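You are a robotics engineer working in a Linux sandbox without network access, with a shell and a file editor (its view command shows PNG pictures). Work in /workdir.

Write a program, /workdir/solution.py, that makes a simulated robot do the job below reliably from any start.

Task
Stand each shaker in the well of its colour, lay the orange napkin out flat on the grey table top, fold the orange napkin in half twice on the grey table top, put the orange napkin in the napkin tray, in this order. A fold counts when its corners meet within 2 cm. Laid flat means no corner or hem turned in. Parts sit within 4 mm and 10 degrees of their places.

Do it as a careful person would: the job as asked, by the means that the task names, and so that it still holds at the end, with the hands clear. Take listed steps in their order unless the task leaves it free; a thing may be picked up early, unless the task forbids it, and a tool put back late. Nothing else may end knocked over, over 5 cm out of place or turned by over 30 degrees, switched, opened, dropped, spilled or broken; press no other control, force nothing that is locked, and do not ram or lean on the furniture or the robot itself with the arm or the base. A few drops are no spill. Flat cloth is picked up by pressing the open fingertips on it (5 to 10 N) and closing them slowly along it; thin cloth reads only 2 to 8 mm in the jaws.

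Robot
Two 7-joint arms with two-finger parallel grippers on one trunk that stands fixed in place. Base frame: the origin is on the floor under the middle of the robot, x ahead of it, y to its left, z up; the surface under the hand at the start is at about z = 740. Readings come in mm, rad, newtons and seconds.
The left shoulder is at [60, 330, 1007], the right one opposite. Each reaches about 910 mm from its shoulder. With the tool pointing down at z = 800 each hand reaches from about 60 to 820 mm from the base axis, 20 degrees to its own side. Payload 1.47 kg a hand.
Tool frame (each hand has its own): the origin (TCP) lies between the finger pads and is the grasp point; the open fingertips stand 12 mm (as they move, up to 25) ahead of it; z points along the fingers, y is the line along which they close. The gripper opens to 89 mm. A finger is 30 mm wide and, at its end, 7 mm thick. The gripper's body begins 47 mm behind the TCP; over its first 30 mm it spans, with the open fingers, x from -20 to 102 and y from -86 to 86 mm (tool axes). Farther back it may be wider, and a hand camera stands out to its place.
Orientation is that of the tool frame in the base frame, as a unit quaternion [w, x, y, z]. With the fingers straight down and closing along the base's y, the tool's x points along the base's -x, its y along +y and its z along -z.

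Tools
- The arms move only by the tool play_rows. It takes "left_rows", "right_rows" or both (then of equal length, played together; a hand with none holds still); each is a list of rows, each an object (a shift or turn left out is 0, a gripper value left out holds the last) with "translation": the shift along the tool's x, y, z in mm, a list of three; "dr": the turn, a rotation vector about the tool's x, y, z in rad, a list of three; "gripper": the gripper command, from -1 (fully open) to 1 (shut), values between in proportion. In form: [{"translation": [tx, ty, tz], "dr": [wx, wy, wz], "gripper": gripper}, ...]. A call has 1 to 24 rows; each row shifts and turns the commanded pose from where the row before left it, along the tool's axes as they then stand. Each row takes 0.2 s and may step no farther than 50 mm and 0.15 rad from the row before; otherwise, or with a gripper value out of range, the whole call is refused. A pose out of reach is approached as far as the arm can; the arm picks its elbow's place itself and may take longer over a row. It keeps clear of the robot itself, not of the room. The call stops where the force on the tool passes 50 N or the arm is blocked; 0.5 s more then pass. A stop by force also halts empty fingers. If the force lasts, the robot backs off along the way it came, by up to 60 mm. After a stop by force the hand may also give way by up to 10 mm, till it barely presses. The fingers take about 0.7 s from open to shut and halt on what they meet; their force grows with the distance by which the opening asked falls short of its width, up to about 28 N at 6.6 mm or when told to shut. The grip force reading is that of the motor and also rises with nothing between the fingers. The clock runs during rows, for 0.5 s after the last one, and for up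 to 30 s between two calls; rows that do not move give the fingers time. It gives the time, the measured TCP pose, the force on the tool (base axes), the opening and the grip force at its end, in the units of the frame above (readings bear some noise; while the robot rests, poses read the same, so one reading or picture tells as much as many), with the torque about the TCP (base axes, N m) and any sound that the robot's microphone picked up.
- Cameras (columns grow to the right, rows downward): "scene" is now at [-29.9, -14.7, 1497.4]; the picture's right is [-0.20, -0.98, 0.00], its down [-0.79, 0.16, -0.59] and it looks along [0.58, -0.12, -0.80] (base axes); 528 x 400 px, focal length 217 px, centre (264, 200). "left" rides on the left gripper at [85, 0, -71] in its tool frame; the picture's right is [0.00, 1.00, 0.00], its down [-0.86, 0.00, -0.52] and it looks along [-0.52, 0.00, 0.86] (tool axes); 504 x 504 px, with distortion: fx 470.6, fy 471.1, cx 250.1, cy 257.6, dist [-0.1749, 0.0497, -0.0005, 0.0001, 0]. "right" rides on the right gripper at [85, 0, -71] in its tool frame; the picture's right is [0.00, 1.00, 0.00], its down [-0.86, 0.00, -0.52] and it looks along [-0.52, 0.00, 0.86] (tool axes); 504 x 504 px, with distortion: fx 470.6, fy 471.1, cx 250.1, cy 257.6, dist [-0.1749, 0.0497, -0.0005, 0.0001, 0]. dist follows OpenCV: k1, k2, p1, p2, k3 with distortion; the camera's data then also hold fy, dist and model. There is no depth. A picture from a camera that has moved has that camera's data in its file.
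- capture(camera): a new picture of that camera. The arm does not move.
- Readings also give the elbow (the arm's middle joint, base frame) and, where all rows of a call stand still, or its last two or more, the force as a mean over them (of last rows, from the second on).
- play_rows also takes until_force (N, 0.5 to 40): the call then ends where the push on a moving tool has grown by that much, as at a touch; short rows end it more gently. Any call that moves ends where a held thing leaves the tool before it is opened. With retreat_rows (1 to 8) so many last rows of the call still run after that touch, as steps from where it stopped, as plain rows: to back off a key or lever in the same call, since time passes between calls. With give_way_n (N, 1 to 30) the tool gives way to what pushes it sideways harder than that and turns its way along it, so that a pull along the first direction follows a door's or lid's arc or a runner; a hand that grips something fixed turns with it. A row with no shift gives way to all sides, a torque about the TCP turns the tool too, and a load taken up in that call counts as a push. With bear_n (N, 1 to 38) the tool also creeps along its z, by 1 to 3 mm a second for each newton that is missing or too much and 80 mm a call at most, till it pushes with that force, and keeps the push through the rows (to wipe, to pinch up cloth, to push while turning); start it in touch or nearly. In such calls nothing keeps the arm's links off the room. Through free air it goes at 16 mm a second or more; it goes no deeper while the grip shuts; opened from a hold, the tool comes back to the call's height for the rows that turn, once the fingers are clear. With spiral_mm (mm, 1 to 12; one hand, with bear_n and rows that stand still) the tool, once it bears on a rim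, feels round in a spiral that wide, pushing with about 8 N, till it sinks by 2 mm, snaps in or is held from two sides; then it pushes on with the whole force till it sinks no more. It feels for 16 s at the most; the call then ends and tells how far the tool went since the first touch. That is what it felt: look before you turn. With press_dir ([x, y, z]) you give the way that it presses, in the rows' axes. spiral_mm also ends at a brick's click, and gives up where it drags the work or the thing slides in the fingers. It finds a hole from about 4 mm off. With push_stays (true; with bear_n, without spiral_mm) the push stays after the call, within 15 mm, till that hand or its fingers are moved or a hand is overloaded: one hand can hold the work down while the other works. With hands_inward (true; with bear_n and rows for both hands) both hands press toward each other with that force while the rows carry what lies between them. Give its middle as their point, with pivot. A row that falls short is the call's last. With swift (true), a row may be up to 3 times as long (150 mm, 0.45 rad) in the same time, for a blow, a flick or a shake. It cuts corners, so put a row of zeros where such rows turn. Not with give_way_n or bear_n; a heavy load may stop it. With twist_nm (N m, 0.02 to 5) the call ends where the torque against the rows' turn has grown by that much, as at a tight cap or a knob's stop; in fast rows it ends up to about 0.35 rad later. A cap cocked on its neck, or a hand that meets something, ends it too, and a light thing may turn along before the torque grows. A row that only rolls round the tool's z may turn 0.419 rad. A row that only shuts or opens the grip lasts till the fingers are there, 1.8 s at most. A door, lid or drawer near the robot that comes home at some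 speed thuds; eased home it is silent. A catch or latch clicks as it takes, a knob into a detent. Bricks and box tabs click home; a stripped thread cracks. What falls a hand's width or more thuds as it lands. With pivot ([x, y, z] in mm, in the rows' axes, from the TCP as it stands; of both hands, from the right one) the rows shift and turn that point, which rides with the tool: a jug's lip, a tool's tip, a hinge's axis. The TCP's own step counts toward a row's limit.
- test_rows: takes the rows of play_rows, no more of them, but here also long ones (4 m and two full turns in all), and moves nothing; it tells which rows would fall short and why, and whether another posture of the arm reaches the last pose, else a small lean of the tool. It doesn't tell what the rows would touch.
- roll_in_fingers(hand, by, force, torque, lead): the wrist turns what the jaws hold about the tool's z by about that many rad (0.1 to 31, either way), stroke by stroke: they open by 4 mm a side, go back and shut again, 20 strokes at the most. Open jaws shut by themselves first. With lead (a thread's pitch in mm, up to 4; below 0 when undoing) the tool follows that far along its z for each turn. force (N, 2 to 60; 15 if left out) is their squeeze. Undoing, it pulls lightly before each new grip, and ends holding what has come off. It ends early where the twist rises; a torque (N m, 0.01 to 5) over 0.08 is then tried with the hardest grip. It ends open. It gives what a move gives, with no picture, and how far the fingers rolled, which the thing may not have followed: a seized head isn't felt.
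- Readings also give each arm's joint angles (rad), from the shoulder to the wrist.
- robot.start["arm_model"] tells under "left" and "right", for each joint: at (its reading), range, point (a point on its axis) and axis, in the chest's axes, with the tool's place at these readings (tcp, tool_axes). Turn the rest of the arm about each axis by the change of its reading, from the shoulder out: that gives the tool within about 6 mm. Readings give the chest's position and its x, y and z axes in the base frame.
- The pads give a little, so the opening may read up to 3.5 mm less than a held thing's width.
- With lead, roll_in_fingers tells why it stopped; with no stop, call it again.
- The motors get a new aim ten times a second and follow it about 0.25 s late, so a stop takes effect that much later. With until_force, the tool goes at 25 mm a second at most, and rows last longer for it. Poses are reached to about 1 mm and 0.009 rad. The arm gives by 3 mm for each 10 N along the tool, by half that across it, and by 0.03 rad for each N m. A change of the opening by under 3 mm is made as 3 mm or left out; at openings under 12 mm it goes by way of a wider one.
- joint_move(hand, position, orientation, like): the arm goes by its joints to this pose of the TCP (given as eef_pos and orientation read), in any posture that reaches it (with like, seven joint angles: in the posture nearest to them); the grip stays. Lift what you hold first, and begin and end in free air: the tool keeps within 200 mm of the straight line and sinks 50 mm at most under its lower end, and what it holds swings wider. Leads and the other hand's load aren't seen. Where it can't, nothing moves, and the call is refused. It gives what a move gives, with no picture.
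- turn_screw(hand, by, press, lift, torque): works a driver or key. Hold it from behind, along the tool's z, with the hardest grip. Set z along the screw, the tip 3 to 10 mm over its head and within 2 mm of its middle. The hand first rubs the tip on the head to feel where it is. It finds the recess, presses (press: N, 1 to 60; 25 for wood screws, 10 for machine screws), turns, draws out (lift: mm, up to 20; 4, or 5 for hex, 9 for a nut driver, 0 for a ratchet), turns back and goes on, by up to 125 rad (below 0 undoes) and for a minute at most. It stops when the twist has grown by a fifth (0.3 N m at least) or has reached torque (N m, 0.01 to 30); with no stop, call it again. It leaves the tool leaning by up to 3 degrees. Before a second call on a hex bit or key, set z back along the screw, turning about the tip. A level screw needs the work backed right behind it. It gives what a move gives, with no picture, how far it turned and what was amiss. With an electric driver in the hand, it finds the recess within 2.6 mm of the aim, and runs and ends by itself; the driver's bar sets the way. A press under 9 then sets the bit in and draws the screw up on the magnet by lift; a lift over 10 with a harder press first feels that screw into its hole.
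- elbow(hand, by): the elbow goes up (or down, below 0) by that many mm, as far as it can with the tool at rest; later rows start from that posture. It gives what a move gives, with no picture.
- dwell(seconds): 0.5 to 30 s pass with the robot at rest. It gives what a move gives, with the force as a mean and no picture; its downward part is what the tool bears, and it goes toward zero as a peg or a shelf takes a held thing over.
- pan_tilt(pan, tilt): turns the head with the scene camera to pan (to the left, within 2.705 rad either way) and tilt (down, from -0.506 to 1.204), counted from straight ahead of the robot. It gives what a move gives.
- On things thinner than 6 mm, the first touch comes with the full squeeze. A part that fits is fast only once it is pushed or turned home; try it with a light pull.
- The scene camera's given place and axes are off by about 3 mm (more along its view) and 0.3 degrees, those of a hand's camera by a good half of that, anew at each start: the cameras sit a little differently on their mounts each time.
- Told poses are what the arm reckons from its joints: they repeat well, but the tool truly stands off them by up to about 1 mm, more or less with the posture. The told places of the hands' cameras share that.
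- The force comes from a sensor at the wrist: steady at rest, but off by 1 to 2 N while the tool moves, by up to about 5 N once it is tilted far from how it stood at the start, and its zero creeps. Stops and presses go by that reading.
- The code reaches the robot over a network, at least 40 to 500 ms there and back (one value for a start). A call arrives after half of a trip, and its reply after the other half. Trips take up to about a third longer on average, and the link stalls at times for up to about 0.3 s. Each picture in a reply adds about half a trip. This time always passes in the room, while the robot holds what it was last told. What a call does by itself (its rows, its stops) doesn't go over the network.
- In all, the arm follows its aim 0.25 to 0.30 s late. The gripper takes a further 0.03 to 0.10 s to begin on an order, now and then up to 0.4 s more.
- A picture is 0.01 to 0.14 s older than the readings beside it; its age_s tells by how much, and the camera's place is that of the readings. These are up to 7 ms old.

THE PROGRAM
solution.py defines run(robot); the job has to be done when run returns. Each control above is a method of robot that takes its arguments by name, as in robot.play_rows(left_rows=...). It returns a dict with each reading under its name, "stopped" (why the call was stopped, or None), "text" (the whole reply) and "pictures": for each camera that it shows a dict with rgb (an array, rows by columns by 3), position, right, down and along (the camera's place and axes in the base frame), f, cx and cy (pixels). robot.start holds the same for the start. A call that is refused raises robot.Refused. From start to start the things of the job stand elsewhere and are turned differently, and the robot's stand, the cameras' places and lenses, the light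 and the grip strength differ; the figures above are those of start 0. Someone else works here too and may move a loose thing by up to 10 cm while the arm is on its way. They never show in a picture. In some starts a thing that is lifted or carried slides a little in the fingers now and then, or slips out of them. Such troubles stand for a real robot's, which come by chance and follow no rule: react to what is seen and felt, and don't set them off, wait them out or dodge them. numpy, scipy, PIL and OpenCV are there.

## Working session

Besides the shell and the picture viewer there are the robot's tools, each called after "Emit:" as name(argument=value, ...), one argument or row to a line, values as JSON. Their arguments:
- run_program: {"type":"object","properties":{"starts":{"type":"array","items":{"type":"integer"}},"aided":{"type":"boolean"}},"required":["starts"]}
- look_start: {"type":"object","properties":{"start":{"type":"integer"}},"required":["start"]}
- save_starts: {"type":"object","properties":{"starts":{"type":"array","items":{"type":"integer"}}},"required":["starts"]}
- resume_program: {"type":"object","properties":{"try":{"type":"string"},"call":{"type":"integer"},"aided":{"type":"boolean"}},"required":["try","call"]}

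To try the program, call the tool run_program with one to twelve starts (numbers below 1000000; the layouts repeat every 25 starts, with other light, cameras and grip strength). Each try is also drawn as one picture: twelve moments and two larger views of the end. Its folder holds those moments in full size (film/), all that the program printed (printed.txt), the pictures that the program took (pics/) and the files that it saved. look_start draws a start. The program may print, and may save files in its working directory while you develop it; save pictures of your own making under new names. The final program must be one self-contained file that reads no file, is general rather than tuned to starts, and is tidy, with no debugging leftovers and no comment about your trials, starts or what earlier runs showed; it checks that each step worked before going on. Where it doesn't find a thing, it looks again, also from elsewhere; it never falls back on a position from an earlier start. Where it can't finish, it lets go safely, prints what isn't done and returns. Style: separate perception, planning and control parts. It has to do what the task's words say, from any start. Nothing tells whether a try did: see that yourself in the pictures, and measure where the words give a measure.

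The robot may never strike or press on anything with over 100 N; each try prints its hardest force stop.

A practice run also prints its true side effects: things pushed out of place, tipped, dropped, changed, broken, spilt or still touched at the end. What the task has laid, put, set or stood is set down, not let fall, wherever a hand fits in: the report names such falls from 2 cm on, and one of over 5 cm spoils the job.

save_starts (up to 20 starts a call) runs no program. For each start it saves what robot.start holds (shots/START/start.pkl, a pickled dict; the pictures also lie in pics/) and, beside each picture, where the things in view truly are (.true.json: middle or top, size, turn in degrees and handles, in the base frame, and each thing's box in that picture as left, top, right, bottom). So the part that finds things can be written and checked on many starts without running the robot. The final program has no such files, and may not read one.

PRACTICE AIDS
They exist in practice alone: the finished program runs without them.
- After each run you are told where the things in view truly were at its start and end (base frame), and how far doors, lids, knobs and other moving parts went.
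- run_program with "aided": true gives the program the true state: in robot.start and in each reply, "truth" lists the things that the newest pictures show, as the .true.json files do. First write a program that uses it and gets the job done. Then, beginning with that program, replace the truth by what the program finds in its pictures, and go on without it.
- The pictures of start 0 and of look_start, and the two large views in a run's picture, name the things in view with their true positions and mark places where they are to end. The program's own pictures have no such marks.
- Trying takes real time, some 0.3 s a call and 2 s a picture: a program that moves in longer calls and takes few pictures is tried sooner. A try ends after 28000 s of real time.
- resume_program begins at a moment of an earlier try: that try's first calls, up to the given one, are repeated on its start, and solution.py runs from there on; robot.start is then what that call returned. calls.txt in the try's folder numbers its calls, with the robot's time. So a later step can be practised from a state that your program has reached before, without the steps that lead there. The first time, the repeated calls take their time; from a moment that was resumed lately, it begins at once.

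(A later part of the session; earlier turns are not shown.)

```bash
cd /workdir && cat src/g_shakers.py src/i_run.py; cat src/f_control.py
```

```text
# ======================================================================================================
# The job's steps
# ======================================================================================================

SURVEYS = (     # places of the hands' cameras; each further set is used only while something is missing
    ({"left": (410, 110, 1270), "right": (410, -310, 1270)}, {"left": (720, 110, 1270), "right": (700, -320, 1270)}),
    ({"left": (540, 320, 1290), "right": (540, -60, 1290)}, {"left": (700, 380, 1270), "right": (690, -90, 1270)}),
)


def other_hand(hand):
    return HANDS[1 - HANDS.index(hand)]


def look_down(arms, xy, height=500.0, yaw=0.0):
    """A picture from above this place, by the hand on its side."""
    hand = "left" if xy[1] > 0 else "right"
    place = at_height(xy - 0.1 * height * heading(yaw), TABLE_Z + height)
    arms.travel({hand: camera_pose(place, yaw), other_hand(hand): REST[other_hand(hand)]}, FULL_GAP)
    return arms.look(hand)


def interpret(world, above, slanted):
    """Renew what is known from pictures of the whole table. Returns the names of what they do not show."""
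    world.table = world.table or find_table(above)
    if world.table is None:
        return ["table's edge"]
    found = {"stand": find_stand(above), "tray": find_tray(above, world.table), "napkin": find_napkin(above)}
    missing = [name for name, thing in found.items() if thing is None]
    for name in found.keys() - missing:
        setattr(world, name, found[name])
    if world.stand is None:
        return missing
    caps = standing_caps(above, world.table, world.stand)
    world.standing = name_shakers(above + [slanted], caps, world.standing, world.stand)
    lying = {colour: find_lying(above, colour, world.table, world.stand)
             for colour in COLOURS if colour not in world.standing}
    world.lying = {colour: shaker for colour, shaker in lying.items() if shaker}
    slabs = [slab for slab in (world.stand, world.tray) if slab]
    world.bare = bare_table(above + [slanted], world.table, slabs, world.bare)
    return missing + [f"{colour} shaker" for colour, shaker in lying.items() if not shaker]


def survey(arms, world):
    """Look over the whole table, from more places if anything is not seen. Returns the names of what is missing."""
    arms.rest()
    slanted, above = arms.look("scene"), []
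    for stations in SURVEYS:
        for station in stations:
            arms.travel({hand: camera_pose(place) for hand, place in station.items()}, FULL_GAP)
            above += [arms.look(hand) for hand in station]
        missing = interpret(world, above, slanted)
        if not missing and not world.lying:
            break
    return missing


# ---- shakers -----------------------------------------------------------------------------------------

def grip_rigid(arms, hand, position, frame, width, name):
    """From above this pose, lower the open fingers round a thing and shut them on it."""
    arms.move({hand: [Step(position + 42 * UP, frame)]})
    if arms.feel_down(hand, position[2], 4.0):
        raise Trouble(f"the fingers met something on their way round the {name}")
    arms.move({hand: [Step(gap=width + 4), Step(gap=0.0), Step()]})
    if not arms.holds(hand, width):
        raise Trouble(f"the {name} is not in the fingers")


def set_down(arms, hand, z):
    """Lower the held shaker till it rests, at about this height of the TCP, and leave it."""
    arms.move({hand: [Step(at_height(arms.position(hand), min(arms.position(hand)[2], z + 32.0)))]}, pace=25.0)
    arms.feel_down(hand, z - 12.0, 4.0)
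    arms.set_gap(arms.gap(hand) + 12.0, hand)
    arms.lift(50.0, hand)


def grasp_shaker(arms, world, colour, plan):
    """Take a standing shaker after a close look at it."""
    hand, cap, frame = plan.hand, world.standing.pop(colour), tool_frame(plan.pick_yaw, plan.tilt)
    arms.rest(other_hand(hand))
    arms.travel({hand: (cap + (LOOK_RISE - GRASP_DEPTH) * UP, frame)}, PICK_GAP)
    caps = find_caps(arms.look(hand), Grid.around(cap, 24, 0.5), cap[2])
    if not caps:
        raise Trouble(f"the {colour} shaker is not where it stood")
    grip_rigid(arms, hand, at_height(caps[0][1], cap[2] - GRASP_DEPTH), frame, 2 * SHAKER_RADIUS, f"{colour} shaker")


def held_cap(arms, hand, picture, colour):
    cap = measure_cap(picture, arms.position(hand) + GRASP_DEPTH * UP, 12)
    if cap is None or not arms.holds(hand, 2 * SHAKER_RADIUS):
        raise Trouble(f"the {colour} shaker has slipped in the fingers")
    return cap


def seat_shaker(arms, world, colour, hand, height_error):
    """From the place before its well, look at the well and at the held shaker and put the one in the other."""
    picture = arms.look(hand)
    picture.place[2] -= height_error
    position, frame = arms.pose(hand)
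    foot_to_tcp = position - held_cap(arms, hand, picture, colour) + SHAKER_HEIGHT * UP
    well = measure_ring(picture, well_of(world.stand, colour), colour)
    if well is None:
        raise Trouble(f"the {colour} well is not where it was")
    arms.move({hand: [Step(at_height(well + foot_to_tcp[:2], position[2]))]}, pace=25.0)
    arms.settle(hand, at_height(well, STAND_TOP + 5) + foot_to_tcp, frame)
    floor = WELL_FLOOR + foot_to_tcp[2]
    arms.feel_down(hand, floor - 6, 4.0)
    for search in ({}, {"spiral_mm": 4.0}):
        if arms.position(hand)[2] > floor + 8:
            arms.move({hand: [Step(rows=8)]}, bear_n=8.0, press_dir=arms.down_in_tool(hand), **search)
    if arms.position(hand)[2] > floor + 8:
        raise Trouble(f"the {colour} shaker does not enter its well")
    arms.set_gap(RELEASE_GAP, hand)
    arms.lift(40.0, hand)
    world.standing[colour] = at_height(well, WELL_FLOOR + SHAKER_HEIGHT)


def bring_home(arms, world, colour, plan):
    """Carry a standing shaker to its well; if it cannot be seated, it is put back."""
    hand, cap = plan.hand, world.standing[colour]
    grasp_shaker(arms, world, colour, plan)
    start = arms.position(hand)
    way = [Step(*pose) for pose in plan_carry(world, colour, start, plan)[:-1]]
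    height_error = held_cap(arms, hand, arms.look(hand), colour)[2] - cap[2]
    try:
        arms.move({hand: way + [Step()]}, pace=30.0)
        seat_shaker(arms, world, colour, hand, height_error)
    except Trouble:
        if arms.holds(hand, 2 * SHAKER_RADIUS):
            arms.move({hand: [Step(at_height(arms.position(hand), way[-1].position[2]))] + way[::-1]}, pace=30.0)
            set_down(arms, hand, start[2])
        raise


def put_aside(arms, world, colour, plan):
    """Stand a shaker on a free spot of the table."""
    grasp_shaker(arms, world, colour, plan)
    way = plan_carry(world, colour, arms.position(plan.hand), plan)
    if arms.move({plan.hand: [Step(*pose) for pose in way]}, pace=30.0):
        raise Trouble(f"the {colour} shaker has not got to the free spot")
    set_down(arms, plan.hand, plan.target[2] - GRASP_DEPTH)


def carry_lying(arms, colour, carry):
    grip_rigid(arms, carry.hand, *carry.poses[0], carry.width, f"{colour} shaker")
    if arms.move({carry.hand: [Step(*pose) for pose in carry.poses[1:-1]]}, pace=30.0):
        raise Trouble(f"the {colour} shaker has not got to the free spot")
    set_down(arms, carry.hand, carry.poses[-1][0][2])


def hover_over(arms, carry):
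    position, frame = carry.poses[0]
    arms.rest(other_hand(carry.hand))
    arms.travel({carry.hand: (position + LOOK_RISE * UP, frame)}, min(carry.width + 24.0, WIDE_GAP))


def stand_up(arms, world, colour):
    """Turn a lying shaker upright once its cap has been seen; one that lies badly is first laid down in the open."""
    shaker = find_lying([look_down(arms, world.lying[colour].centre, 300.0)], colour, world.table, world.stand)
    if shaker is None:
        raise Trouble(f"the {colour} shaker is not where it lay")
    world.lying[colour] = shaker
    for end in (shaker, shaker.moved(-2 * FILLING_OFFSET * heading(shaker.yaw), math.pi)):
        carry = plan_stand_up(world, colour, end)
        if carry is None:
            break
        hover_over(arms, carry)
        face = lying_cap(arms.look(carry.hand), end)
        if face is not None:
            shift = at_height(face - end.point(SHAKER_HEIGHT / 2), 0.0)
            carry.poses[:2] = [(position + shift, frame) for position, frame in carry.poses[:2]]
            return carry_lying(arms, colour, carry)
    carry = plan_relay(world, colour)
    if carry is None:
        raise Trouble(f"the {colour} shaker lies where no hand can take it")
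    hover_over(arms, carry)
    return carry_lying(arms, colour, carry)


def slide_stand(arms, world, shift, turn):
    """Take the stand by its near end and slide it over the table."""
    grip = plan_stand_grip(world, shift, turn)
    if grip is None:
        raise Trouble("the stand cannot be slid")
    hand, start, end = grip
    arms.rest(other_hand(hand))
    arms.travel({hand: (start[0] + LOOK_RISE * UP, start[1])}, WIDE_GAP)
    grip_rigid(arms, hand, *start, STAND_SIZE[1], "stand")
    stopped = arms.move({hand: [Step(*end, rows=16)]}, pace=6.0, until_force=20.0)
    share = norm(arms.position(hand) - start[0]) / norm(end[0] - start[0]) if stopped else 1.0
    world.stand_shift, world.stand_turn = world.stand_shift + share * shift, world.stand_turn + share * turn
    arms.set_gap(WIDE_GAP, hand)
    arms.lift(70.0, hand)
    if stopped:
        raise Trouble("the stand has met something")


def seat_standing_shakers(arms, world):
    """Seat the shakers, those of the far wells first; one that cannot go straight to its well is set aside."""
    while todo := [colour for colour in world.standing if not world.is_home(colour)]:
        todo.sort(key=lambda c: -min(norm(well_of(world.stand, c) - shoulder[:2]) for shoulder in SHOULDERS.values()))
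        astray = [colour for colour in todo if world.stand.distance(world.standing[colour]) < 0]
        plans = ((c, plan_transfer(world, c, seated_cap(world.stand, c))) for c in ([] if astray else todo))
        if chosen := next(((colour, plan) for colour, plan in plans if plan), None):
            bring_home(arms, world, *chosen)
            continue
        plans = ((colour, plan_aside(world, colour)) for colour in astray or todo)
        if chosen := next(((colour, plan) for colour, plan in plans if plan), None):
            return put_aside(arms, world, *chosen)
        raise Trouble("no hand can take the shakers that are left")
    return None


def shaker_round(arms, world):
    """Look, and do what is due next for the shakers. Returns whether they are all home."""
    if missing := survey(arms, world):
        raise Trouble("not in view: " + ", ".join(missing))
    todo = [colour for colour in COLOURS if not world.is_home(colour)]
    if fallen := next((colour for colour, shaker in world.lying.items()
                       if plan_stand_up(world, colour, shaker) or plan_relay(world, colour)), None):
        stand_up(arms, world, fallen)
    elif not all(well_in_reach(world.stand, colour) for colour in todo):
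        shift = plan_stand_shift(world)
        if shift is None:
            raise Trouble("the far wells cannot be brought within reach")
        slide_stand(arms, world, *shift)
    elif todo:
        seat_standing_shakers(arms, world)
    elif norm(world.stand_shift) > 8.0 or abs(world.stand_turn) > 0.05:
        slide_stand(arms, world, -world.stand_shift, -world.stand_turn)
    else:
        return True
    return False


def free_hands(arms, world):
    """Set down whatever rigid thing a hand still holds, and draw the hands up."""
    for hand in HANDS:
        if arms.position(hand)[2] < TRAVEL_Z + 30.0:
            if arms.is_gripping(hand):
                arms.feel_down(hand, TABLE_Z + 24.0, 4.0)
            arms.set_gap(max(arms.gap(hand) + 12.0, RELEASE_GAP), hand)
            arms.lift(50.0, hand)


# ---- the whole job -----------------------------------------------------------------------------------

JOB = (     # each step: its round, how to let go after trouble, the most rounds it may take, and what it does
    (shaker_round, free_hands, 24, "stand each shaker in its well"),
    (room_round, free_hands, 6, "make room for the napkin"),
    (napkin_round, let_go, 60, "lay the napkin flat, fold it twice and put it in the tray"),
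    (shaker_round, free_hands, 24, "see that the stand is in its place and the shakers in their wells"),
)


def persist(arms, world, do_round, recover, rounds):
    """Repeat a round of looking and acting till it finds its step done. Returns whether it did."""
    for _ in range(rounds):
        try:
            if do_round(arms, world):
                return True
        except Exception as trouble:    # a refused call or an unreadable picture is met like any other trouble
            print(f"Trying again: {trouble}")
            with suppress(Trouble, arms.robot.Refused):
                recover(arms, world)
    return False


def run(robot):
    arms, world = Arms(robot), World()
    for hand in HANDS:
        arms.swing(hand, *REST[hand])
    for number, (do_round, recover, rounds, _) in enumerate(JOB):
        if not persist(arms, world, do_round, recover, rounds):
            print("Not done: " + "; ".join(step[-1] for step in JOB[number:]))
            break
    with suppress(Trouble, robot.Refused):
        arms.rest()
# ======================================================================================================
# Control
# ======================================================================================================

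EASY_POSTURE = [0.0, 0.0, 0.0, 1.8, 0.0, 1.3, 0.0]      # elbow up, wrist in the middle of its range
ARM_GIVE = 0.3                                          # mm for each N along the tool
SWING_Z = TRAVEL_Z + 60.0                               # a move by the joints may sink on its way
REST = {"left": camera_pose((400, 400, 1230)), "right": camera_pose((400, -400, 1230))}


@dataclass
class Step:
    """A waypoint of one hand; what is None stays as it is. It takes at least so many rows."""
    position: np.ndarray = None
    frame: np.ndarray = None
    gap: float = None
    rows: int = 1


class Arms:
    """The robot's hands and cameras, moved in terms of base-frame poses."""

    def __init__(self, robot):
        self.robot = robot
        self.readings = dict(robot.start)
        self.tints = {}

    def _take(self, reply):
        self.readings.update(reply)
        return reply

    def pose(self, hand):
        w, x, y, z = self.readings[hand + "_orientation"]
        return np.array(self.readings[hand + "_eef_pos"], float), Rotation.from_quat([x, y, z, w]).as_matrix()

    def position(self, hand):
        return self.pose(hand)[0]

    def gap(self, hand):
        return self.readings[hand + "_finger_gap"]

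    def force(self, hand):
        return np.array(self.readings[hand + "_contact_force"], float)

    def look(self, camera):
        """A new picture, with the camera's colour cast taken out."""
        data = self._take(self.robot.capture(camera=camera))["pictures"][camera]
        picture = Picture(data, self.pose(camera), self.gap(camera)) if camera in HANDS else Picture(data)
        if camera not in self.tints:
            self.tints[camera] = picture.table_tint().astype(np.float32)
        picture.rgb /= self.tints[camera]
        return picture

    def _rows(self, ways, pace):
        """Rows for each hand's list of steps; the hands reach their n-th steps together."""
        poses = {hand: self.pose(hand) for hand in ways}
        rows = {hand: [] for hand in ways}
        for steps in zip_longest(*ways.values(), fillvalue=Step()):
            legs, count = {}, 1
            for hand, step in zip(ways, steps):
                position, frame = poses[hand]
                shift = np.zeros(3) if step.position is None else step.position - position
                turn = np.zeros(3) if step.frame is None else turn_vector(frame.T @ step.frame)
                legs[hand] = (frame, shift, turn, step.gap)
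                poses[hand] = (position + shift, frame @ turn_matrix(turn))
                count = max(count, step.rows, math.ceil(norm(shift) / pace), math.ceil(norm(turn) / 0.14))
            for hand, (frame, shift, turn, gap) in legs.items():
                for k in range(count):
                    row = {"translation": ((frame @ turn_matrix(turn * k / count)).T @ shift / count).tolist(),
                           "dr": (turn / count).tolist()}
                    if gap is not None:
                        row["gripper"] = float(np.clip(1 - 2 * gap / FULL_GAP, -1, 1))
                    rows[hand].append(row)
        return rows

    def move(self, ways, pace=48.0, **options):
        """Play {hand: [Step, ...]} at up to pace mm a row. Returns why it was stopped, or None."""
        rows = self._rows(ways, pace)
        for first in range(0, len(next(iter(rows.values()))), 24):
            batch = {hand + "_rows": rows[hand][first:first + 24] for hand in rows}
            stopped = self._take(self.robot.play_rows(**batch, **options))["stopped"]
            if stopped:
                return stopped
        return None

    def is_at(self, hand, position, frame, within=5.0):
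        now, axes = self.pose(hand)
        return norm(now - position) < within and norm(turn_vector(axes.T @ frame)) < 0.06

    def can_reach(self, hand, position, frame):
        """Whether the arm gets there from its present posture."""
        now, axes = self.pose(hand)
        row = {"translation": (axes.T @ (position - now)).tolist(), "dr": turn_vector(axes.T @ frame).tolist()}
        return "fall short" not in self.robot.test_rows(**{hand + "_rows": [row]})["text"]

    def is_wound_up(self, hand):
        """Whether the joints that roll the upper arm and the forearm are far from their middles."""
        return np.abs(self.readings[hand + "_joint angles"])[[0, 2, 4]].max() > 1.7

    def swing(self, hand, position, frame):
        """Go by the joints into an easy posture at this pose, or above it if it is low; where that is refused, stay."""
        if self.position(hand)[2] < SWING_Z - 10.0:
            self.move({hand: [Step(at_height(self.position(hand), SWING_Z))]})
        x, y, z, w = Rotation.from_matrix(frame).as_quat().tolist()
        goal = at_height(position, max(position[2], SWING_Z))
        with suppress(self.robot.Refused):
            self._take(self.robot.joint_move(hand=hand, position=goal.tolist(),
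                                             orientation=[w, x, y, z], like=EASY_POSTURE))

    def glide(self, goals, gap):
        """Take hands by rows up to the height of travel, across and down to {hand: (position, frame)}."""
        self.move({hand: [Step(at_height(self.position(hand), max(self.position(hand)[2], TRAVEL_Z))),
                          Step(at_height(position, max(position[2], TRAVEL_Z)), frame, gap), Step(position)]
                   for hand, (position, frame) in goals.items()})

    def travel(self, goals, gap=None, descent=0.0):
        """Take empty hands to {hand: (position, frame)} over the things on the table, able to descend so far there.

        Long ways go by the joints, since rows wind an arm up where its elbow passes over its shoulder.
        """
        for hand in sorted(goals, key=lambda hand: SIDES[hand] * (self.position(hand) - goals[hand][0])[1]):
            if norm(goals[hand][0] - self.position(hand)) > 200.0 or self.is_wound_up(hand):
                self.swing(hand, *goals[hand])
        if not all(self.is_at(hand, *goal) and (gap is None or abs(self.gap(hand) - gap) < 3.0)
                   for hand, goal in goals.items()):
            self.glide(goals, gap)
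        for hand, (position, frame) in goals.items():
            is_there = self.is_at(hand, position, frame)
            if not is_there or descent and not self.can_reach(hand, position - descent * UP, frame):
                self.swing(hand, position, frame)
                self.glide({hand: (position, frame)}, gap)
                if not self.is_at(hand, position, frame):
                    raise Trouble(f"the {hand} hand fell short of {np.round(position)}")

    def rest(self, *hands):
        away = {hand: REST[hand] for hand in hands or HANDS if not self.is_at(hand, *REST[hand])}
        if away:
            self.travel(away, FULL_GAP)

    def settle(self, hand, position, frame):
        """Come to rest at a pose, as exactly as the arm allows."""
        for _ in range(3):
            self.move({hand: [Step(position, frame), Step(rows=2)]}, pace=25.0)
            if norm(self.position(hand) - position) < 0.35:
                break

    def feel_down(self, hand, z, force):
        """Go down to this height, or till the hand meets something. Returns whether it did."""
        return bool(self.move({hand: [Step(at_height(self.position(hand), z))]}, pace=4.0, until_force=force))

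    def set_gap(self, gap, *hands):
        self.move({hand: [Step(gap=gap)] for hand in hands})

    def down_in_tool(self, hand):
        return (self.pose(hand)[1].T @ -UP).tolist()

    def fingertips(self, hand):
        position, frame = self.pose(hand)
        return position + tip_length(self.gap(hand)) * frame[:, 2]

    def yaw(self, hand):
        return azimuth(self.pose(hand)[1][:, 0])

    def make_way(self, hand, xy):
        """Rest this hand well to its side of a place where the other is going to work."""
        position, frame = REST[hand]
        goal = np.array([position[0], SIDES[hand] * max(abs(position[1]), SIDES[hand] * xy[1] + 280.0), position[2]])
        if not self.is_at(hand, goal, frame):
            self.travel({hand: (goal, frame)}, FULL_GAP)

    def hover(self, strokes):
        """Bring the fingers over their strokes, where their cameras see the cloth below."""
        self.travel({hand: (at_height(stroke.start, TRAVEL_Z), stroke.frame) for hand, stroke in strokes.items()},
                    max(stroke.gaps[0] for stroke in strokes.values()), TRAVEL_Z - TABLE_Z - 20.0)

    def touch_down(self, strokes, floor=0.0):
        """Lower the fingertips onto the cloth where their strokes start."""
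        poses = {hand: fingertip_pose(stroke.start, floor + 12.0, stroke.frame) for hand, stroke in strokes.items()}
        self.move({hand: [Step(position + 16 * UP, frame, strokes[hand].gaps[0]), Step(position, rows=2)]
                   for hand, (position, frame) in poses.items()})
        for hand, pose in poses.items():
            if not self.is_at(hand, *pose):
                raise Trouble(f"the {hand} hand does not get down to the cloth")
            self.feel_down(hand, TABLE_Z + 10.0, 3.0)

    def rub(self, strokes, force, bearing=True):
        """Run the strokes slowly, with the fingertips pressed down by this force.

        Without bearing, the arm's give makes the force: less evenly, but the arm then steers clear of the robot's body.
        """
        count = math.ceil(max(max(abs(s.gaps[1] - s.gaps[0]), norm(s.end - s.start)) for s in strokes.values()) / 6.5)
        starts = {hand: self.position(hand) - (0.0 if bearing else ARM_GIVE * force) * UP for hand in strokes}
        ways = {hand: [Step(start, rows=4)] for hand, start in starts.items()}
        for (hand, stroke), share in product(strokes.items(), np.linspace(0, 1, count + 1)[1:]):
            gap = np.interp(share, (0, 1), stroke.gaps)
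            # Opening fingers draw back, so the hand follows them down. A row that only works the grip
            # would last till the fingers stand still, hence the slight rise.
            rise = 0.02 * count * share - max(tip_length(stroke.gaps[0]) - tip_length(gap), 0.0)
            ways[hand].append(Step(starts[hand] + at_height(share * (stroke.end - stroke.start), rise), gap=gap))
        options = {"bear_n": force, "press_dir": self.down_in_tool(next(iter(strokes)))} if bearing else {}
        self.move({hand: way + [Step(rows=4)] for hand, way in ways.items()}, **options)

    def holds(self, hand, width):
        return abs(self.gap(hand) - width) < 5.0

    def is_gripping(self, hand):
        return self.gap(hand) > 20.0 and self.readings[hand + "_grasp_force"] > 8.0

    def holds_cloth(self, hand, least=0.3):
        return least < self.gap(hand) < 16.0

    def carry_cloth(self, waypoints, pace):
        """Take the cloth through a list of {hand: (position, frame)}; the hands must arrive with it."""
        stopped = self.move({hand: [Step(*waypoint[hand]) for waypoint in waypoints] for hand in waypoints[0]}, pace)
        for hand, pose in waypoints[-1].items():
            if not self.holds_cloth(hand):
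                raise Trouble(f"the napkin has slipped from the {hand} hand")
        for hand, pose in waypoints[-1].items():
            if not self.is_at(hand, *pose, within=14.0):
                raise Trouble(f"the {hand} hand has fallen short with the napkin: {stopped}")

    def lift(self, height, *hands):
        self.move({hand: [Step(self.position(hand) + height * UP)] for hand in hands}, pace=15.0)
```

```bash
cd /workdir && cat src/e_clothplan.py
```

```text
# ---- napkin ------------------------------------------------------------------------------------------

TIP_PINCHES = {                     # both fingers' way in from the tip
    "all layers": (-6.0, 40.0), "deeper": (-6.0, 48.0), "top layer": (10.0, 56.0)}
SURE_PAIR = 4.5                     # up to this doubt, two corners are taken at once
FLAT_GAPS = (6.0, 7.5, 9.5)         # by how much a corner may stay short, after so many strokes
FLAT_HEIGHT = 10.0                  # and how high it may stand
BEND_WAY = ((28, 28), (55, 50), (90, 52), (120, 30), (128, 4))   # of a tip that is bent back: depth and height
SKEW, SKEW_SLACK = 4.5, 6.0         # by which the flat napkin's diagonals are to differ
FOLD_INSET = 17.0                   # a pinch on the first fold's line lies this far from the hem
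FOLD_GAP = 40.0
FOLD_HANG = 122.0                   # the length by which the halves hang under the fingertips
SWEEP_LEAD = 6.0                    # the outer finger of a sweep starts this far beyond the cloth
HEM_DEPTH = 46.0                    # and the inner one stands this far inside
CORNER_DEPTHS = (27.0, 31.0, 35.0, 40.0)    # in turn; a deep pinch on the closed corner draws the top layer
LAYER = 0.85                        # the cloth's thickness under a fingertip
FLIP_RISE = ((-0.88, 0.42, 0.0), (-0.5, 0.8, 0.0), (0.05, 0.95, 0.0), (0.6, 0.62, -0.25))
FLIP_FALL = ((0.92, 0.35, 0.25), (1.11, 0.0, 0.5))   # place and height in radii about the fold's line, and the lean
TRAY_WAY = (                        # distance before the end, and the fingertips' height
    (0, 12), (10, 16), (50, 34), (110, 50), (170, 50), (232, 44), (255, 16))
TRAY_CHECKS = (232, 170, 110)       # there the hand is turned so that the napkin trails in line


def is_spread(napkin):
    """Whether the napkin lies open, but for flaws at its corners."""
    return napkin.quad.lengths.min() > 0.9 * NAPKIN_SIDE and napkin.spread > 0.9 and napkin.corner_gaps().max() < 32.0


def wavy_corners(napkin, slack):
    """For each corner of the open napkin, whether a hem near it is dented or gathered by more than the slack."""
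    gathered = napkin.quad.lengths < NAPKIN_SIDE - 1.5 * slack
    return (napkin.dents() > slack) | gathered | np.roll(gathered, 1)


def is_folded(napkin, creases, slack):
    """Whether the napkin's outline is the rectangle that these folds give, to within about this slack."""
    wanted = NAPKIN_SIDE * np.array([0.5, 0.5, 1 / len(creases), 1 / len(creases)])
    errors = np.abs(np.sort(napkin.quad.lengths) - wanted) - 3.0 * (wanted == NAPKIN_SIDE)
    pinched = [napkin.quad.diagonal(k) @ creases[0] > 0 for k in range(4)]      # the first crease's ends are left blunt
    return max(*errors, *napkin.corner_gaps() / np.where(pinched, 2.0, 1.3), *napkin.dents()) < slack


def is_smooth(napkin, folds):
    """Whether the top layer of the folded napkin lies down and out to its corners."""
    return napkin.rumpling() < (350.0, 1300.0)[folds - 1]


def overhang(world, napkin):
    """How far the napkin reaches beyond the tray's outside."""
    return world.tray.distance(napkin.outline).max()


def laying_way(length, drag):
    """The fingertips' way, as (distance before the end, height), that lays hanging cloth down with its hem trailing.

    The hem meets the table at a shallow angle and is dragged on, so that it cannot tuck under.
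    """
    run = np.array([0.0, 0.33, 0.6, 0.79, 0.93, 1.0]) * length + np.array([0.0, 0.65, 0.85, 0.93, 1.0, 1.0]) * drag
    heights = np.array([1.0, 0.87, 0.65, 0.43, 0.2, 0.0]) * length
    return [(run[-1] + 38.0, length + 15.0), *zip(run[-1] - run, heights)]


@dataclass
class Stroke:
    """Pressed on the cloth, the fingers' middle slides from start to end while their opening changes."""
    start: np.ndarray
    end: np.ndarray
    yaw: float
    gaps: tuple
    lean: tuple = (0.0, 0.0)    # of the tool's back end, as a vector of the plan

    @property
    def frame(self):
        return leaned(tool_frame(self.yaw), self.lean, norm(self.lean))

    def reverse(self):
        return replace(self, start=self.end, end=self.start, gaps=self.gaps[::-1])


def edge_pinch(edge, outward, yaw, depths, layers, drawing=False):
    """A pinch between two depths inside an edge; the outer finger comes to the inner, or both move if it is drawing.

    An outer finger that starts beyond the edge runs on the table and pushes all layers before it.
    """
    gap, middle = depths[1] - depths[0], edge - np.mean(depths) * outward
    lean = (layers * LAYER / gap if depths[0] < 0 else 0.0) * outward
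    return Stroke(middle, middle if drawing else edge - depths[1] * outward, yaw, (gap, 0.0), lean)


def smoothing_stroke(corner, outward, yaw, gap):
    """The inner finger holds the cloth down behind a tip that is turned in, while the outer one strokes it out."""
    depth = float(np.clip(2.0 * gap + 22.0, 46.0, 84.0))
    inner, gaps = corner - depth * outward, (12.0, depth + 2.0)
    return Stroke(inner + gaps[0] / 2 * outward, inner + gaps[1] / 2 * outward, yaw, gaps, -0.02 * outward)


def reaching_pose(hand, xy, height, frame):
    """A fingertip pose, leaned toward the shoulder as far as the arm's reach asks for."""
    for lean in np.arange(0.0, 0.7, 0.04):
        pose = fingertip_pose(xy, height, leaned(frame, SHOULDERS[hand][:2] - xy, lean))
        if reach_margin(hand, *pose) > 18.0:
            break
    return pose


def pinch_cost(world, hand, point, yaw):
    position, frame = fingertip_pose(point, world.floor(point), tool_frame(yaw))
    room = max(SURVEY_GRID.read(world.bare, point), -world.tray.distance(point))
    if abs(wrap(yaw - outward_yaw(hand, point))) > 2.6 or room < 6.0:
        return math.inf
    return pose_cost(world, hand, position, frame, 46.0, (), 100.0) + max(0.0, 24.0 - room) / 2.0


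def can_press(world, strokes):
    return all(pinch_cost(world, hand, stroke.start, stroke.yaw) < math.inf for hand, stroke in strokes.items())


def best_pinch(world, point, direction):
    """The hand and the yaw for a pinch here that closes along this direction: (cost, hand, yaw)."""
    yaws = {hand: closing_yaw(direction, outward_yaw(hand, point)) for hand in HANDS}
    return min((pinch_cost(world, hand, point, yaw) - SIDES[hand] * point[1] / 200.0, hand, yaw)
               for hand, yaw in yaws.items())


def square_of(area):
    signs = np.array([(-1, 1), (-1, -1), (1, -1), (1, 1)])
    return Quad(np.array([area.point(*offset) for offset in NAPKIN_SIDE / 2 * signs]))


def corner_pinch(world, quad, k):
    """The cost, the hand and the yaw for work on a corner of the flat napkin."""
    return best_pinch(world, quad.corners[k] - 21.0 * quad.diagonal(k), quad.diagonal(k))


def plan_work_area(world):
    """The bare place within easy reach of both hands on which the napkin is spread."""
    centres = Grid((330, -300), (600, 300), 8.0).xy.reshape(-1, 2)
    patch = Grid.around((0, 0), NAPKIN_SIDE / 2, NAPKIN_SIDE / 14).xy.reshape(-1, 2)
    options = []
    for yaw in np.radians(np.arange(-30, 31, 10)):
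        points = centres[:, None] + patch @ np.array([heading(yaw), left_of(heading(yaw))])
        room = SURVEY_GRID.read(world.bare, points).min(-1)
        landing = points + 50.0 * heading(yaw)      # the hem first meets the table this far beyond
        elbow_room = np.min([world.stand.distance(landing), world.tray.distance(landing) + 10.0,
                             world.tray.distance(points) - 10.0], (0, 2))
        costs = (np.linalg.norm(centres - (410, 0), axis=1) / 12 + 20 * abs(yaw)
                 - np.minimum(room, 36.0) - np.minimum(elbow_room, 45.0) / 3)
        options += [(cost, Slab(centre, float(yaw), (NAPKIN_SIDE, NAPKIN_SIDE), TABLE_Z))
                    for cost, centre in zip(costs[room > -15.0], centres[room > -15.0])]
    if not options:
        raise Trouble("there is no room on the table to spread the napkin")

    def with_corners(option):
        cost, area = option
        return cost + sum(min(corner_pinch(world, square_of(area), k)[0], 12.0) for k in range(4))

    return min(sorted(options, key=lambda option: option[0])[:40], key=with_corners)[1]


def tray_diagonal(tray, direction):
    """Of the four directions along the tray's diagonals, the one nearest to a given one."""
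    return heading(azimuth(direction) + wrap(tray.yaw + math.pi / 4 - azimuth(direction), math.pi / 2))


def plan_stand_retreat(world):
    """A shift of the stand out of the napkin's way over the work area and into the tray; None if none is due."""
    area, tray = world.work_area, world.tray
    ahead = tray_diagonal(tray, tray.centre - area.centre)
    lane = Slab(tray.centre - 130.0 * ahead, azimuth(ahead), (260.0, NAPKIN_SIDE / math.sqrt(2)), TABLE_Z)
    needed = np.vstack([area.moved(50.0 * heading(area.yaw), 0.0).outline(), lane.outline()])

    def gain(shift):
        return min(world.stand.moved(shift, 0.0).distance(needed).min(), 50.0) - norm(shift) / 8.0

    if gain(np.zeros(2)) > -5.0:
        return None
    shifts = sorted(Grid((-40, -140), (140, 140), 10.0).xy.reshape(-1, 2), key=gain, reverse=True)
    return next((shift for shift in shifts if gain(shift) > gain(np.zeros(2)) + 5.0
                 and stand_has_room(world, shift, 0.0) and plan_stand_grip(world, shift, 0.0)), None)


@dataclass
class TouchUp:
    """Work on one corner of the open napkin, which is turned in by this gap."""
    kind: str               # "stroke" it outward or "bend" it back
    corner: int
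    gap: float


def plan_touch_ups(world, napkin, gaps, heights):
    """What is due at the corners that are turned in, curled up or wavy; None if one of them does not yield."""
    due = []
    for k, (gap, height, wavy) in enumerate(zip(gaps, heights, wavy_corners(napkin, 6.5))):
        done = [job.kind for job in world.touch_ups if job.corner == k]
        if height > FLAT_HEIGHT + 2.0 * done.count("bend") and gap < 16.0 and done.count("bend") < 2:
            due.append(TouchUp("bend", k, gap))
        elif gap > FLAT_GAPS[min(done.count("stroke"), 2)]:
            if done[-2:] == ["stroke", "stroke"] or done.count("stroke") > 3:
                return None
            due.append(TouchUp("stroke", k, gap))
        elif wavy and not done:
            due.append(TouchUp("stroke", k, 30.0))
    return due


def plan_slide(world, napkin, goal):
    """A hand and its stroke that draw the napkin toward a place by its leading edge, or None."""
    shift = goal - napkin.centre
    shift, offsets = shift * min(1.0, 110.0 / norm(shift)), napkin.outline - napkin.centre
    lead = offsets @ unit(shift) - 0.4 * np.abs(offsets @ left_of(unit(shift)))
    start = napkin.outline[lead.argmax()] - 18.0 * unit(offsets[lead.argmax()])
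    cost, hand, yaw = best_pinch(world, start, shift)
    if cost + pinch_cost(world, hand, start + shift, yaw) == math.inf:
        return None
    return hand, Stroke(start, start + shift, yaw, (0.0, 0.0))


def corner_point(corner):
    return corner.tip - np.mean(TIP_PINCHES["all layers"]) * corner.outward


@dataclass
class Spread:
    """How the hands hang the napkin from two corners; the first hand in corners grips first."""
    corners: dict
    yaws: dict              # of each hand as it pinches
    laid_yaws: dict         # and as it lays the cloth down
    lead: float             # +1: the held hem ends as the far one; -1: as the near one
    face: float             # +1: it is laid down with the same side up; -1: turned over
    doubt: float            # that these are two neighbouring corners of the cloth


def laid_outward(area, hand, lead):
    """The direction in which a hand's corner points once the napkin lies in the work area."""
    return unit(area.point(lead, SIDES[hand]) - area.centre)


def aside_pose(point, frame, other):
    """The pose in which a hand that has pinched here leaves room for a pinch at the other point."""
    away, span = unit(point - other), norm(point - other)
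    lean = np.interp(span, (150.0, 260.0), (0.55, 0.0))
    return fingertip_pose(point + np.clip(118.0 - span, 0.0, 40.0) * away, 10.0, leaned(frame, away, lean))


def hands_apart(points, yaws):
    """The room between the first hand, shut and moved aside, and the second, open and upright."""
    first, second = points
    poses = ((aside_pose(points[first], tool_frame(yaws[first]), points[second]), 0.0),
             (fingertip_pose(points[second], 0.0, tool_frame(yaws[second])), 44.0))
    clouds = [position + gripper_points(gap) @ frame.T for (position, frame), gap in poses]
    return float(KDTree(clouds[0]).query(clouds[1])[0].min())


def spread_options(world, corners, lead, face, doubt):
    """The ways in which these hands can take these corners, each with its cost."""
    area = world.work_area
    points = {hand: corner_point(corner) for hand, corner in corners.items()}
    points = dict(sorted(points.items(), key=lambda item: -norm(item[1] - SHOULDERS[item[0]][:2])))
    turn = wrap(area.yaw + math.pi / 2 - azimuth(points["left"] - points["right"]))
    if abs(turn) > 1.95:
        return
    twists = {hand: wrap(azimuth(laid_outward(area, hand, lead)) - azimuth(face * corners[hand].outward) - turn)
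              for hand in HANDS}
    for flips in product((0.0, math.pi), repeat=2):
        laid = {hand: closing_yaw(laid_outward(area, hand, lead), flip) for hand, flip in zip(HANDS, flips)}
        yaws = {hand: laid[hand] - turn - twists[hand] for hand in HANDS}
        cost = 1.0 * turn ** 2 + 0.6 * lead + 0.5 * sum(twist ** 2 for twist in twists.values())
        for hand in HANDS:
            swings = (wrap(laid[hand] - outward_yaw(hand, area.centre)),
                      wrap(yaws[hand] - outward_yaw(hand, points[hand])))
            cost += 0.15 * pinch_cost(world, hand, points[hand], yaws[hand]) + 0.15 * wrap(laid[hand]) ** 2
            if abs(swings[0]) > 2.6 or abs(swings[0] - turn - twists[hand] - swings[1]) > math.pi:
                cost = math.inf
        if cost < math.inf:
            room = hands_apart(points, yaws)
            if room > 12.0:
                spread = Spread({hand: corners[hand] for hand in points}, yaws, laid, lead, face, doubt)
                yield cost + 20.0 / room + doubt, spread


def pair_doubt(world, napkin, first, second):
    """How unlikely it is that the napkin opens when hung from a corner and one that follows it on the outline.

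    The two ends of a long bundle will do as a last resort: hung from them, it bares its other corners.
    """
    hem, span = napkin.hem_between(first, second), norm(second.tip - first.tip)
    share = len(hem) / NAPKIN_SIDE
    if span < 110.0 or first.doubt + second.doubt > 1.4:
        return math.inf
    doubt = sum(4.0 * corner.doubt + max(0.0, 45.0 - corner.bared) / 12.0
                + 4.0 * max(0.0, world.leads_to_creases(corner.outward))
                + 1.5 * any(norm(corner.tip - point) < 60.0 for point in world.tried) for corner in (first, second))
    if span > NAPKIN_SIDE + 12.0 or share > 1.2:
        return doubt + 5.0 if span > 250.0 and napkin.spread < 0.6 else math.inf
    passed = [corner for corner in napkin.corners if 0 < len(napkin.hem_between(first, corner)) < len(hem)]
    doubt += 20.0 * max(0.0, share - 1.04) + sum(3.0 * corner.sharpness ** 4 for corner in passed)
    if napkin.spread > 0.65:
        bulge = np.abs((hem - first.tip) @ left_of(unit(second.tip - first.tip))).max()
        doubt += bulge / 10.0 + max(0.0, 0.92 - share) * 15.0
    return doubt


def plan_spread(world, napkin, face):
    """The best way to hang the napkin from two corners, or None."""
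    best_cost, best = 18.0, None
    for first, second in permutations(napkin.corners, 2):
        doubt = pair_doubt(world, napkin, first, second) + world.chance.uniform(0.0, min(world.hangs, 3) / 2)
        for lead, taken in ((-face, {"left": first, "right": second}), (face, {"left": second, "right": first})):
            for cost, spread in spread_options(world, taken, lead, face, doubt) if doubt < best_cost else ():
                if cost < best_cost:
                    best_cost, best = cost, spread
    return best


def plan_squaring(world, quad):
    """Both hands' strokes that draw a skewed napkin's short diagonal out; None if it lies square enough.

    A skew shifts the upper half sideways in the first fold.
    It must not overhang toward the tray, where the second fold begins.
    """
    area = world.work_area
    quad = quad.facing(-heading(area.yaw))
    diagonals = np.linalg.norm(quad.corners[:2] - quad.corners[2:], axis=1)
    error = diagonals[0] - diagonals[1] - SKEW * np.sign((area.centre - world.tray.centre) @ left_of(heading(area.yaw)))
    if abs(error) < SKEW_SLACK or world.squarings >= 2:
        return None
    strokes = {}
    for hand, k in zip(HANDS, (3, 1) if error > 0 else (0, 2)):
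        start, outward = quad.corners[k] - 34.0 * quad.diagonal(k), quad.diagonal(k)
        yaw = closing_yaw(outward, outward_yaw(hand, start))
        strokes[hand] = Stroke(start, start + (abs(error) / 2 + 1.5) * outward, yaw, (0.0, 0.0))
    return strokes if can_press(world, strokes) else None


@dataclass
class Fold:
    """The hands pinch the line of a fold, lift it and lay it down ahead of the two trailing halves."""
    pinches: dict
    lead: np.ndarray        # the side of the line on which the lower half lies, before it is lifted
    end: np.ndarray         # where the line's middle is laid down
    turn: float             # by which it turns on the way
    lean: float             # of the tools along their way, at its end


def plan_first_fold(world, quad):
    """Both hands take the ends of the line across the flat napkin, and lay it down away from the robot; or None."""
    area = world.work_area
    quad = quad.facing(-heading(area.yaw))
    a, b, c, d = quad.corners
    ends = {"left": (a + d) / 2, "right": (b + c) / 2}
    across = unit(ends["left"] - ends["right"])
    points = {hand: end - SIDES[hand] * FOLD_INSET * across for hand, end in ends.items()}
    pinches = {hand: Stroke(point, point, azimuth(SIDES[hand] * across), (FOLD_GAP, 0.0))
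               for hand, point in points.items()}
    lead = -left_of(across)
    fold = Fold(pinches, lead, area.point(55.0), wrap(area.yaw - azimuth(lead)), 0.6)
    return fold if can_press(world, pinches) else None


@dataclass
class Flip:
    """One hand takes one end of the folded strip and turns it over onto the other."""
    hand: str
    pinch: Stroke
    strip: Quad             # its side 0 is the end that is taken

    @property
    def ahead(self):
        return unit(self.strip.sides[1] - self.strip.sides[3])

    @property
    def radius(self):
        return (self.strip.centre - self.pinch.end) @ self.ahead + 4.0

    def pose(self, place, height, lean):
        xy = self.strip.centre + place * self.radius * self.ahead
        return reaching_pose(self.hand, xy, max(height * self.radius, 14.0),
                             leaned(tool_frame(self.pinch.yaw), self.ahead, lean))

    def correction(self, shift):
        """How to move the landing for a seen shift of the other end; sideways, the slanted view is off by a few mm."""
        sideways = shift @ left_of(self.ahead)
        return at_height(shift - np.clip(sideways, -6.0, 6.0) * left_of(self.ahead), 0.0)

    def leaving(self):
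        """Poses and openings: the lower finger stays while the upper lets the hem spring open and strokes it down."""
        landing, frame = self.pose(*FLIP_FALL[-1])
        upward = frame[:, 1] * np.sign(frame[2, 1])
        way = [(3.0 * k, k, 11.0 * k) for k in range(1, 6)] + [(66.0, 10.0, 55.0), (76.0, 46.0, 55.0)]
        return [(landing + at_height(on * self.ahead, rise) + gap / 2 * upward
                 + (tip_length(0.0) - tip_length(gap)) * frame[:, 2], frame, gap) for on, rise, gap in way]


def plan_second_fold(world, quad):
    """The flip that leaves the new crease toward the tray, else the other; or None."""
    along = unit(quad.sides[np.argmax(quad.lengths)])
    for outward in sorted((along, -along), key=lambda way: way @ (quad.centre - world.tray.centre)):
        strip = quad.facing(outward)
        outward, edge = unit(strip.sides[3] - strip.sides[1]), strip.corners[:2].mean(0)
        for hand in sorted(HANDS, key=lambda hand: -SIDES[hand] * strip.centre[1]):
            yaw = closing_yaw(outward, outward_yaw(hand, strip.centre))
            pinch = edge_pinch(edge, outward, yaw, (-SWEEP_LEAD, HEM_DEPTH), 2)
            ends = (pinch.start, 2 * strip.centre - pinch.start)
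            if all(pinch_cost(world, hand, point, yaw) < math.inf for point in ends):
                return Flip(hand, pinch, strip)
    return None


def plan_hem_press(world, quad):
    """The hand and its outward stroke at the open end of the hem that the second fold has brought on top; or None."""
    quad = quad.facing(-world.creases[1])
    corner, other = sorted(quad.corners[:2], key=lambda corner: corner @ world.creases[0])
    outward = -left_of(unit(quad.sides[0]))
    inner, gaps = corner + 30.0 * unit(other - corner) - 44.0 * outward, (12.0, 37.0)
    cost, hand, yaw = best_pinch(world, inner + 20.0 * outward, outward)
    stroke = Stroke(inner + gaps[0] / 2 * outward, inner + gaps[1] / 2 * outward, yaw, gaps, -0.02 * outward)
    return (hand, stroke) if cost < math.inf else None


@dataclass
class Tow:
    """One hand draws the folded napkin sideways onto the tray's diagonal, and then along it over the rim."""
    hand: str
    pinch: Stroke
    end: np.ndarray
    ahead: np.ndarray
    run: float              # the fingertips meet the diagonal this far before their end

    @property
    def stations(self):
        return [self.run] + [before for before, _ in TRAY_WAY[::-1] if before < self.run]

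    def pose(self, before, twist):
        return reaching_pose(self.hand, self.end - before * self.ahead, np.interp(before, *zip(*TRAY_WAY)),
                             tool_frame(closing_yaw(self.ahead, self.pinch.yaw) + twist))


def plan_tow(world, napkin):
    """The way into the tray, or None. All layers hang together at the closed corner alone, so it leads."""
    tray, quad = world.tray, napkin.quad
    outward = max(map(quad.diagonal, range(4)), key=world.leads_to_creases)
    ahead = tray_diagonal(tray, outward)
    run, least = max((tray.centre - quad.centre) @ ahead, 0.0), TRAY_WAY[-1][0]

    def room(run):
        ends = (quad.centre, tray.centre - least * ahead)
        way = np.vstack([np.linspace(end, tray.centre - run * ahead, 8) for end in ends])
        return min(SURVEY_GRID.read(world.bare, way).min(), 100.0) + run / 100

    if tray.distance(quad.centre) > 0:
        run = max(np.arange(least, max(run, least) + 1, 10.0), key=room)
    tip = quad.centre + ((napkin.outline - quad.centre) @ outward).max() * outward
    depth = CORNER_DEPTHS[min(world.misses, len(CORNER_DEPTHS) - 1)]
    for hand in sorted(HANDS, key=lambda hand: -SIDES[hand] * (quad.centre + tray.centre)[1]):
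        pinch = edge_pinch(tip, outward, closing_yaw(outward, outward_yaw(hand, tray.centre)), (-SWEEP_LEAD, depth), 4)
        if can_press(world, {hand: pinch}):
            return Tow(hand, pinch, tray.centre + (norm(pinch.end - quad.centre) + 10.0) * ahead, ahead, run)
    return None


def plan_draw(world, napkin):
    """A hand, a tip of the napkin by which it can draw it out, and the yaw of its pinch; or None."""
    options = []
    for tip in napkin.corners + [napkin.blunt_corner(index) for index in range(0, len(napkin.outline), 30)]:
        cost, hand, yaw = best_pinch(world, corner_point(tip), tip.outward)
        cost = 0.2 * cost + 2.0 * tip.doubt - min(tip.bared, 45.0) / 45.0 + 2.0 * world.leads_to_creases(tip.outward)
        options.append((cost + world.chance.uniform(0.0, 1.0), hand, tip, yaw))
    cost, *draw = min(options, key=lambda option: option[0])
    return draw if cost < math.inf else None
```

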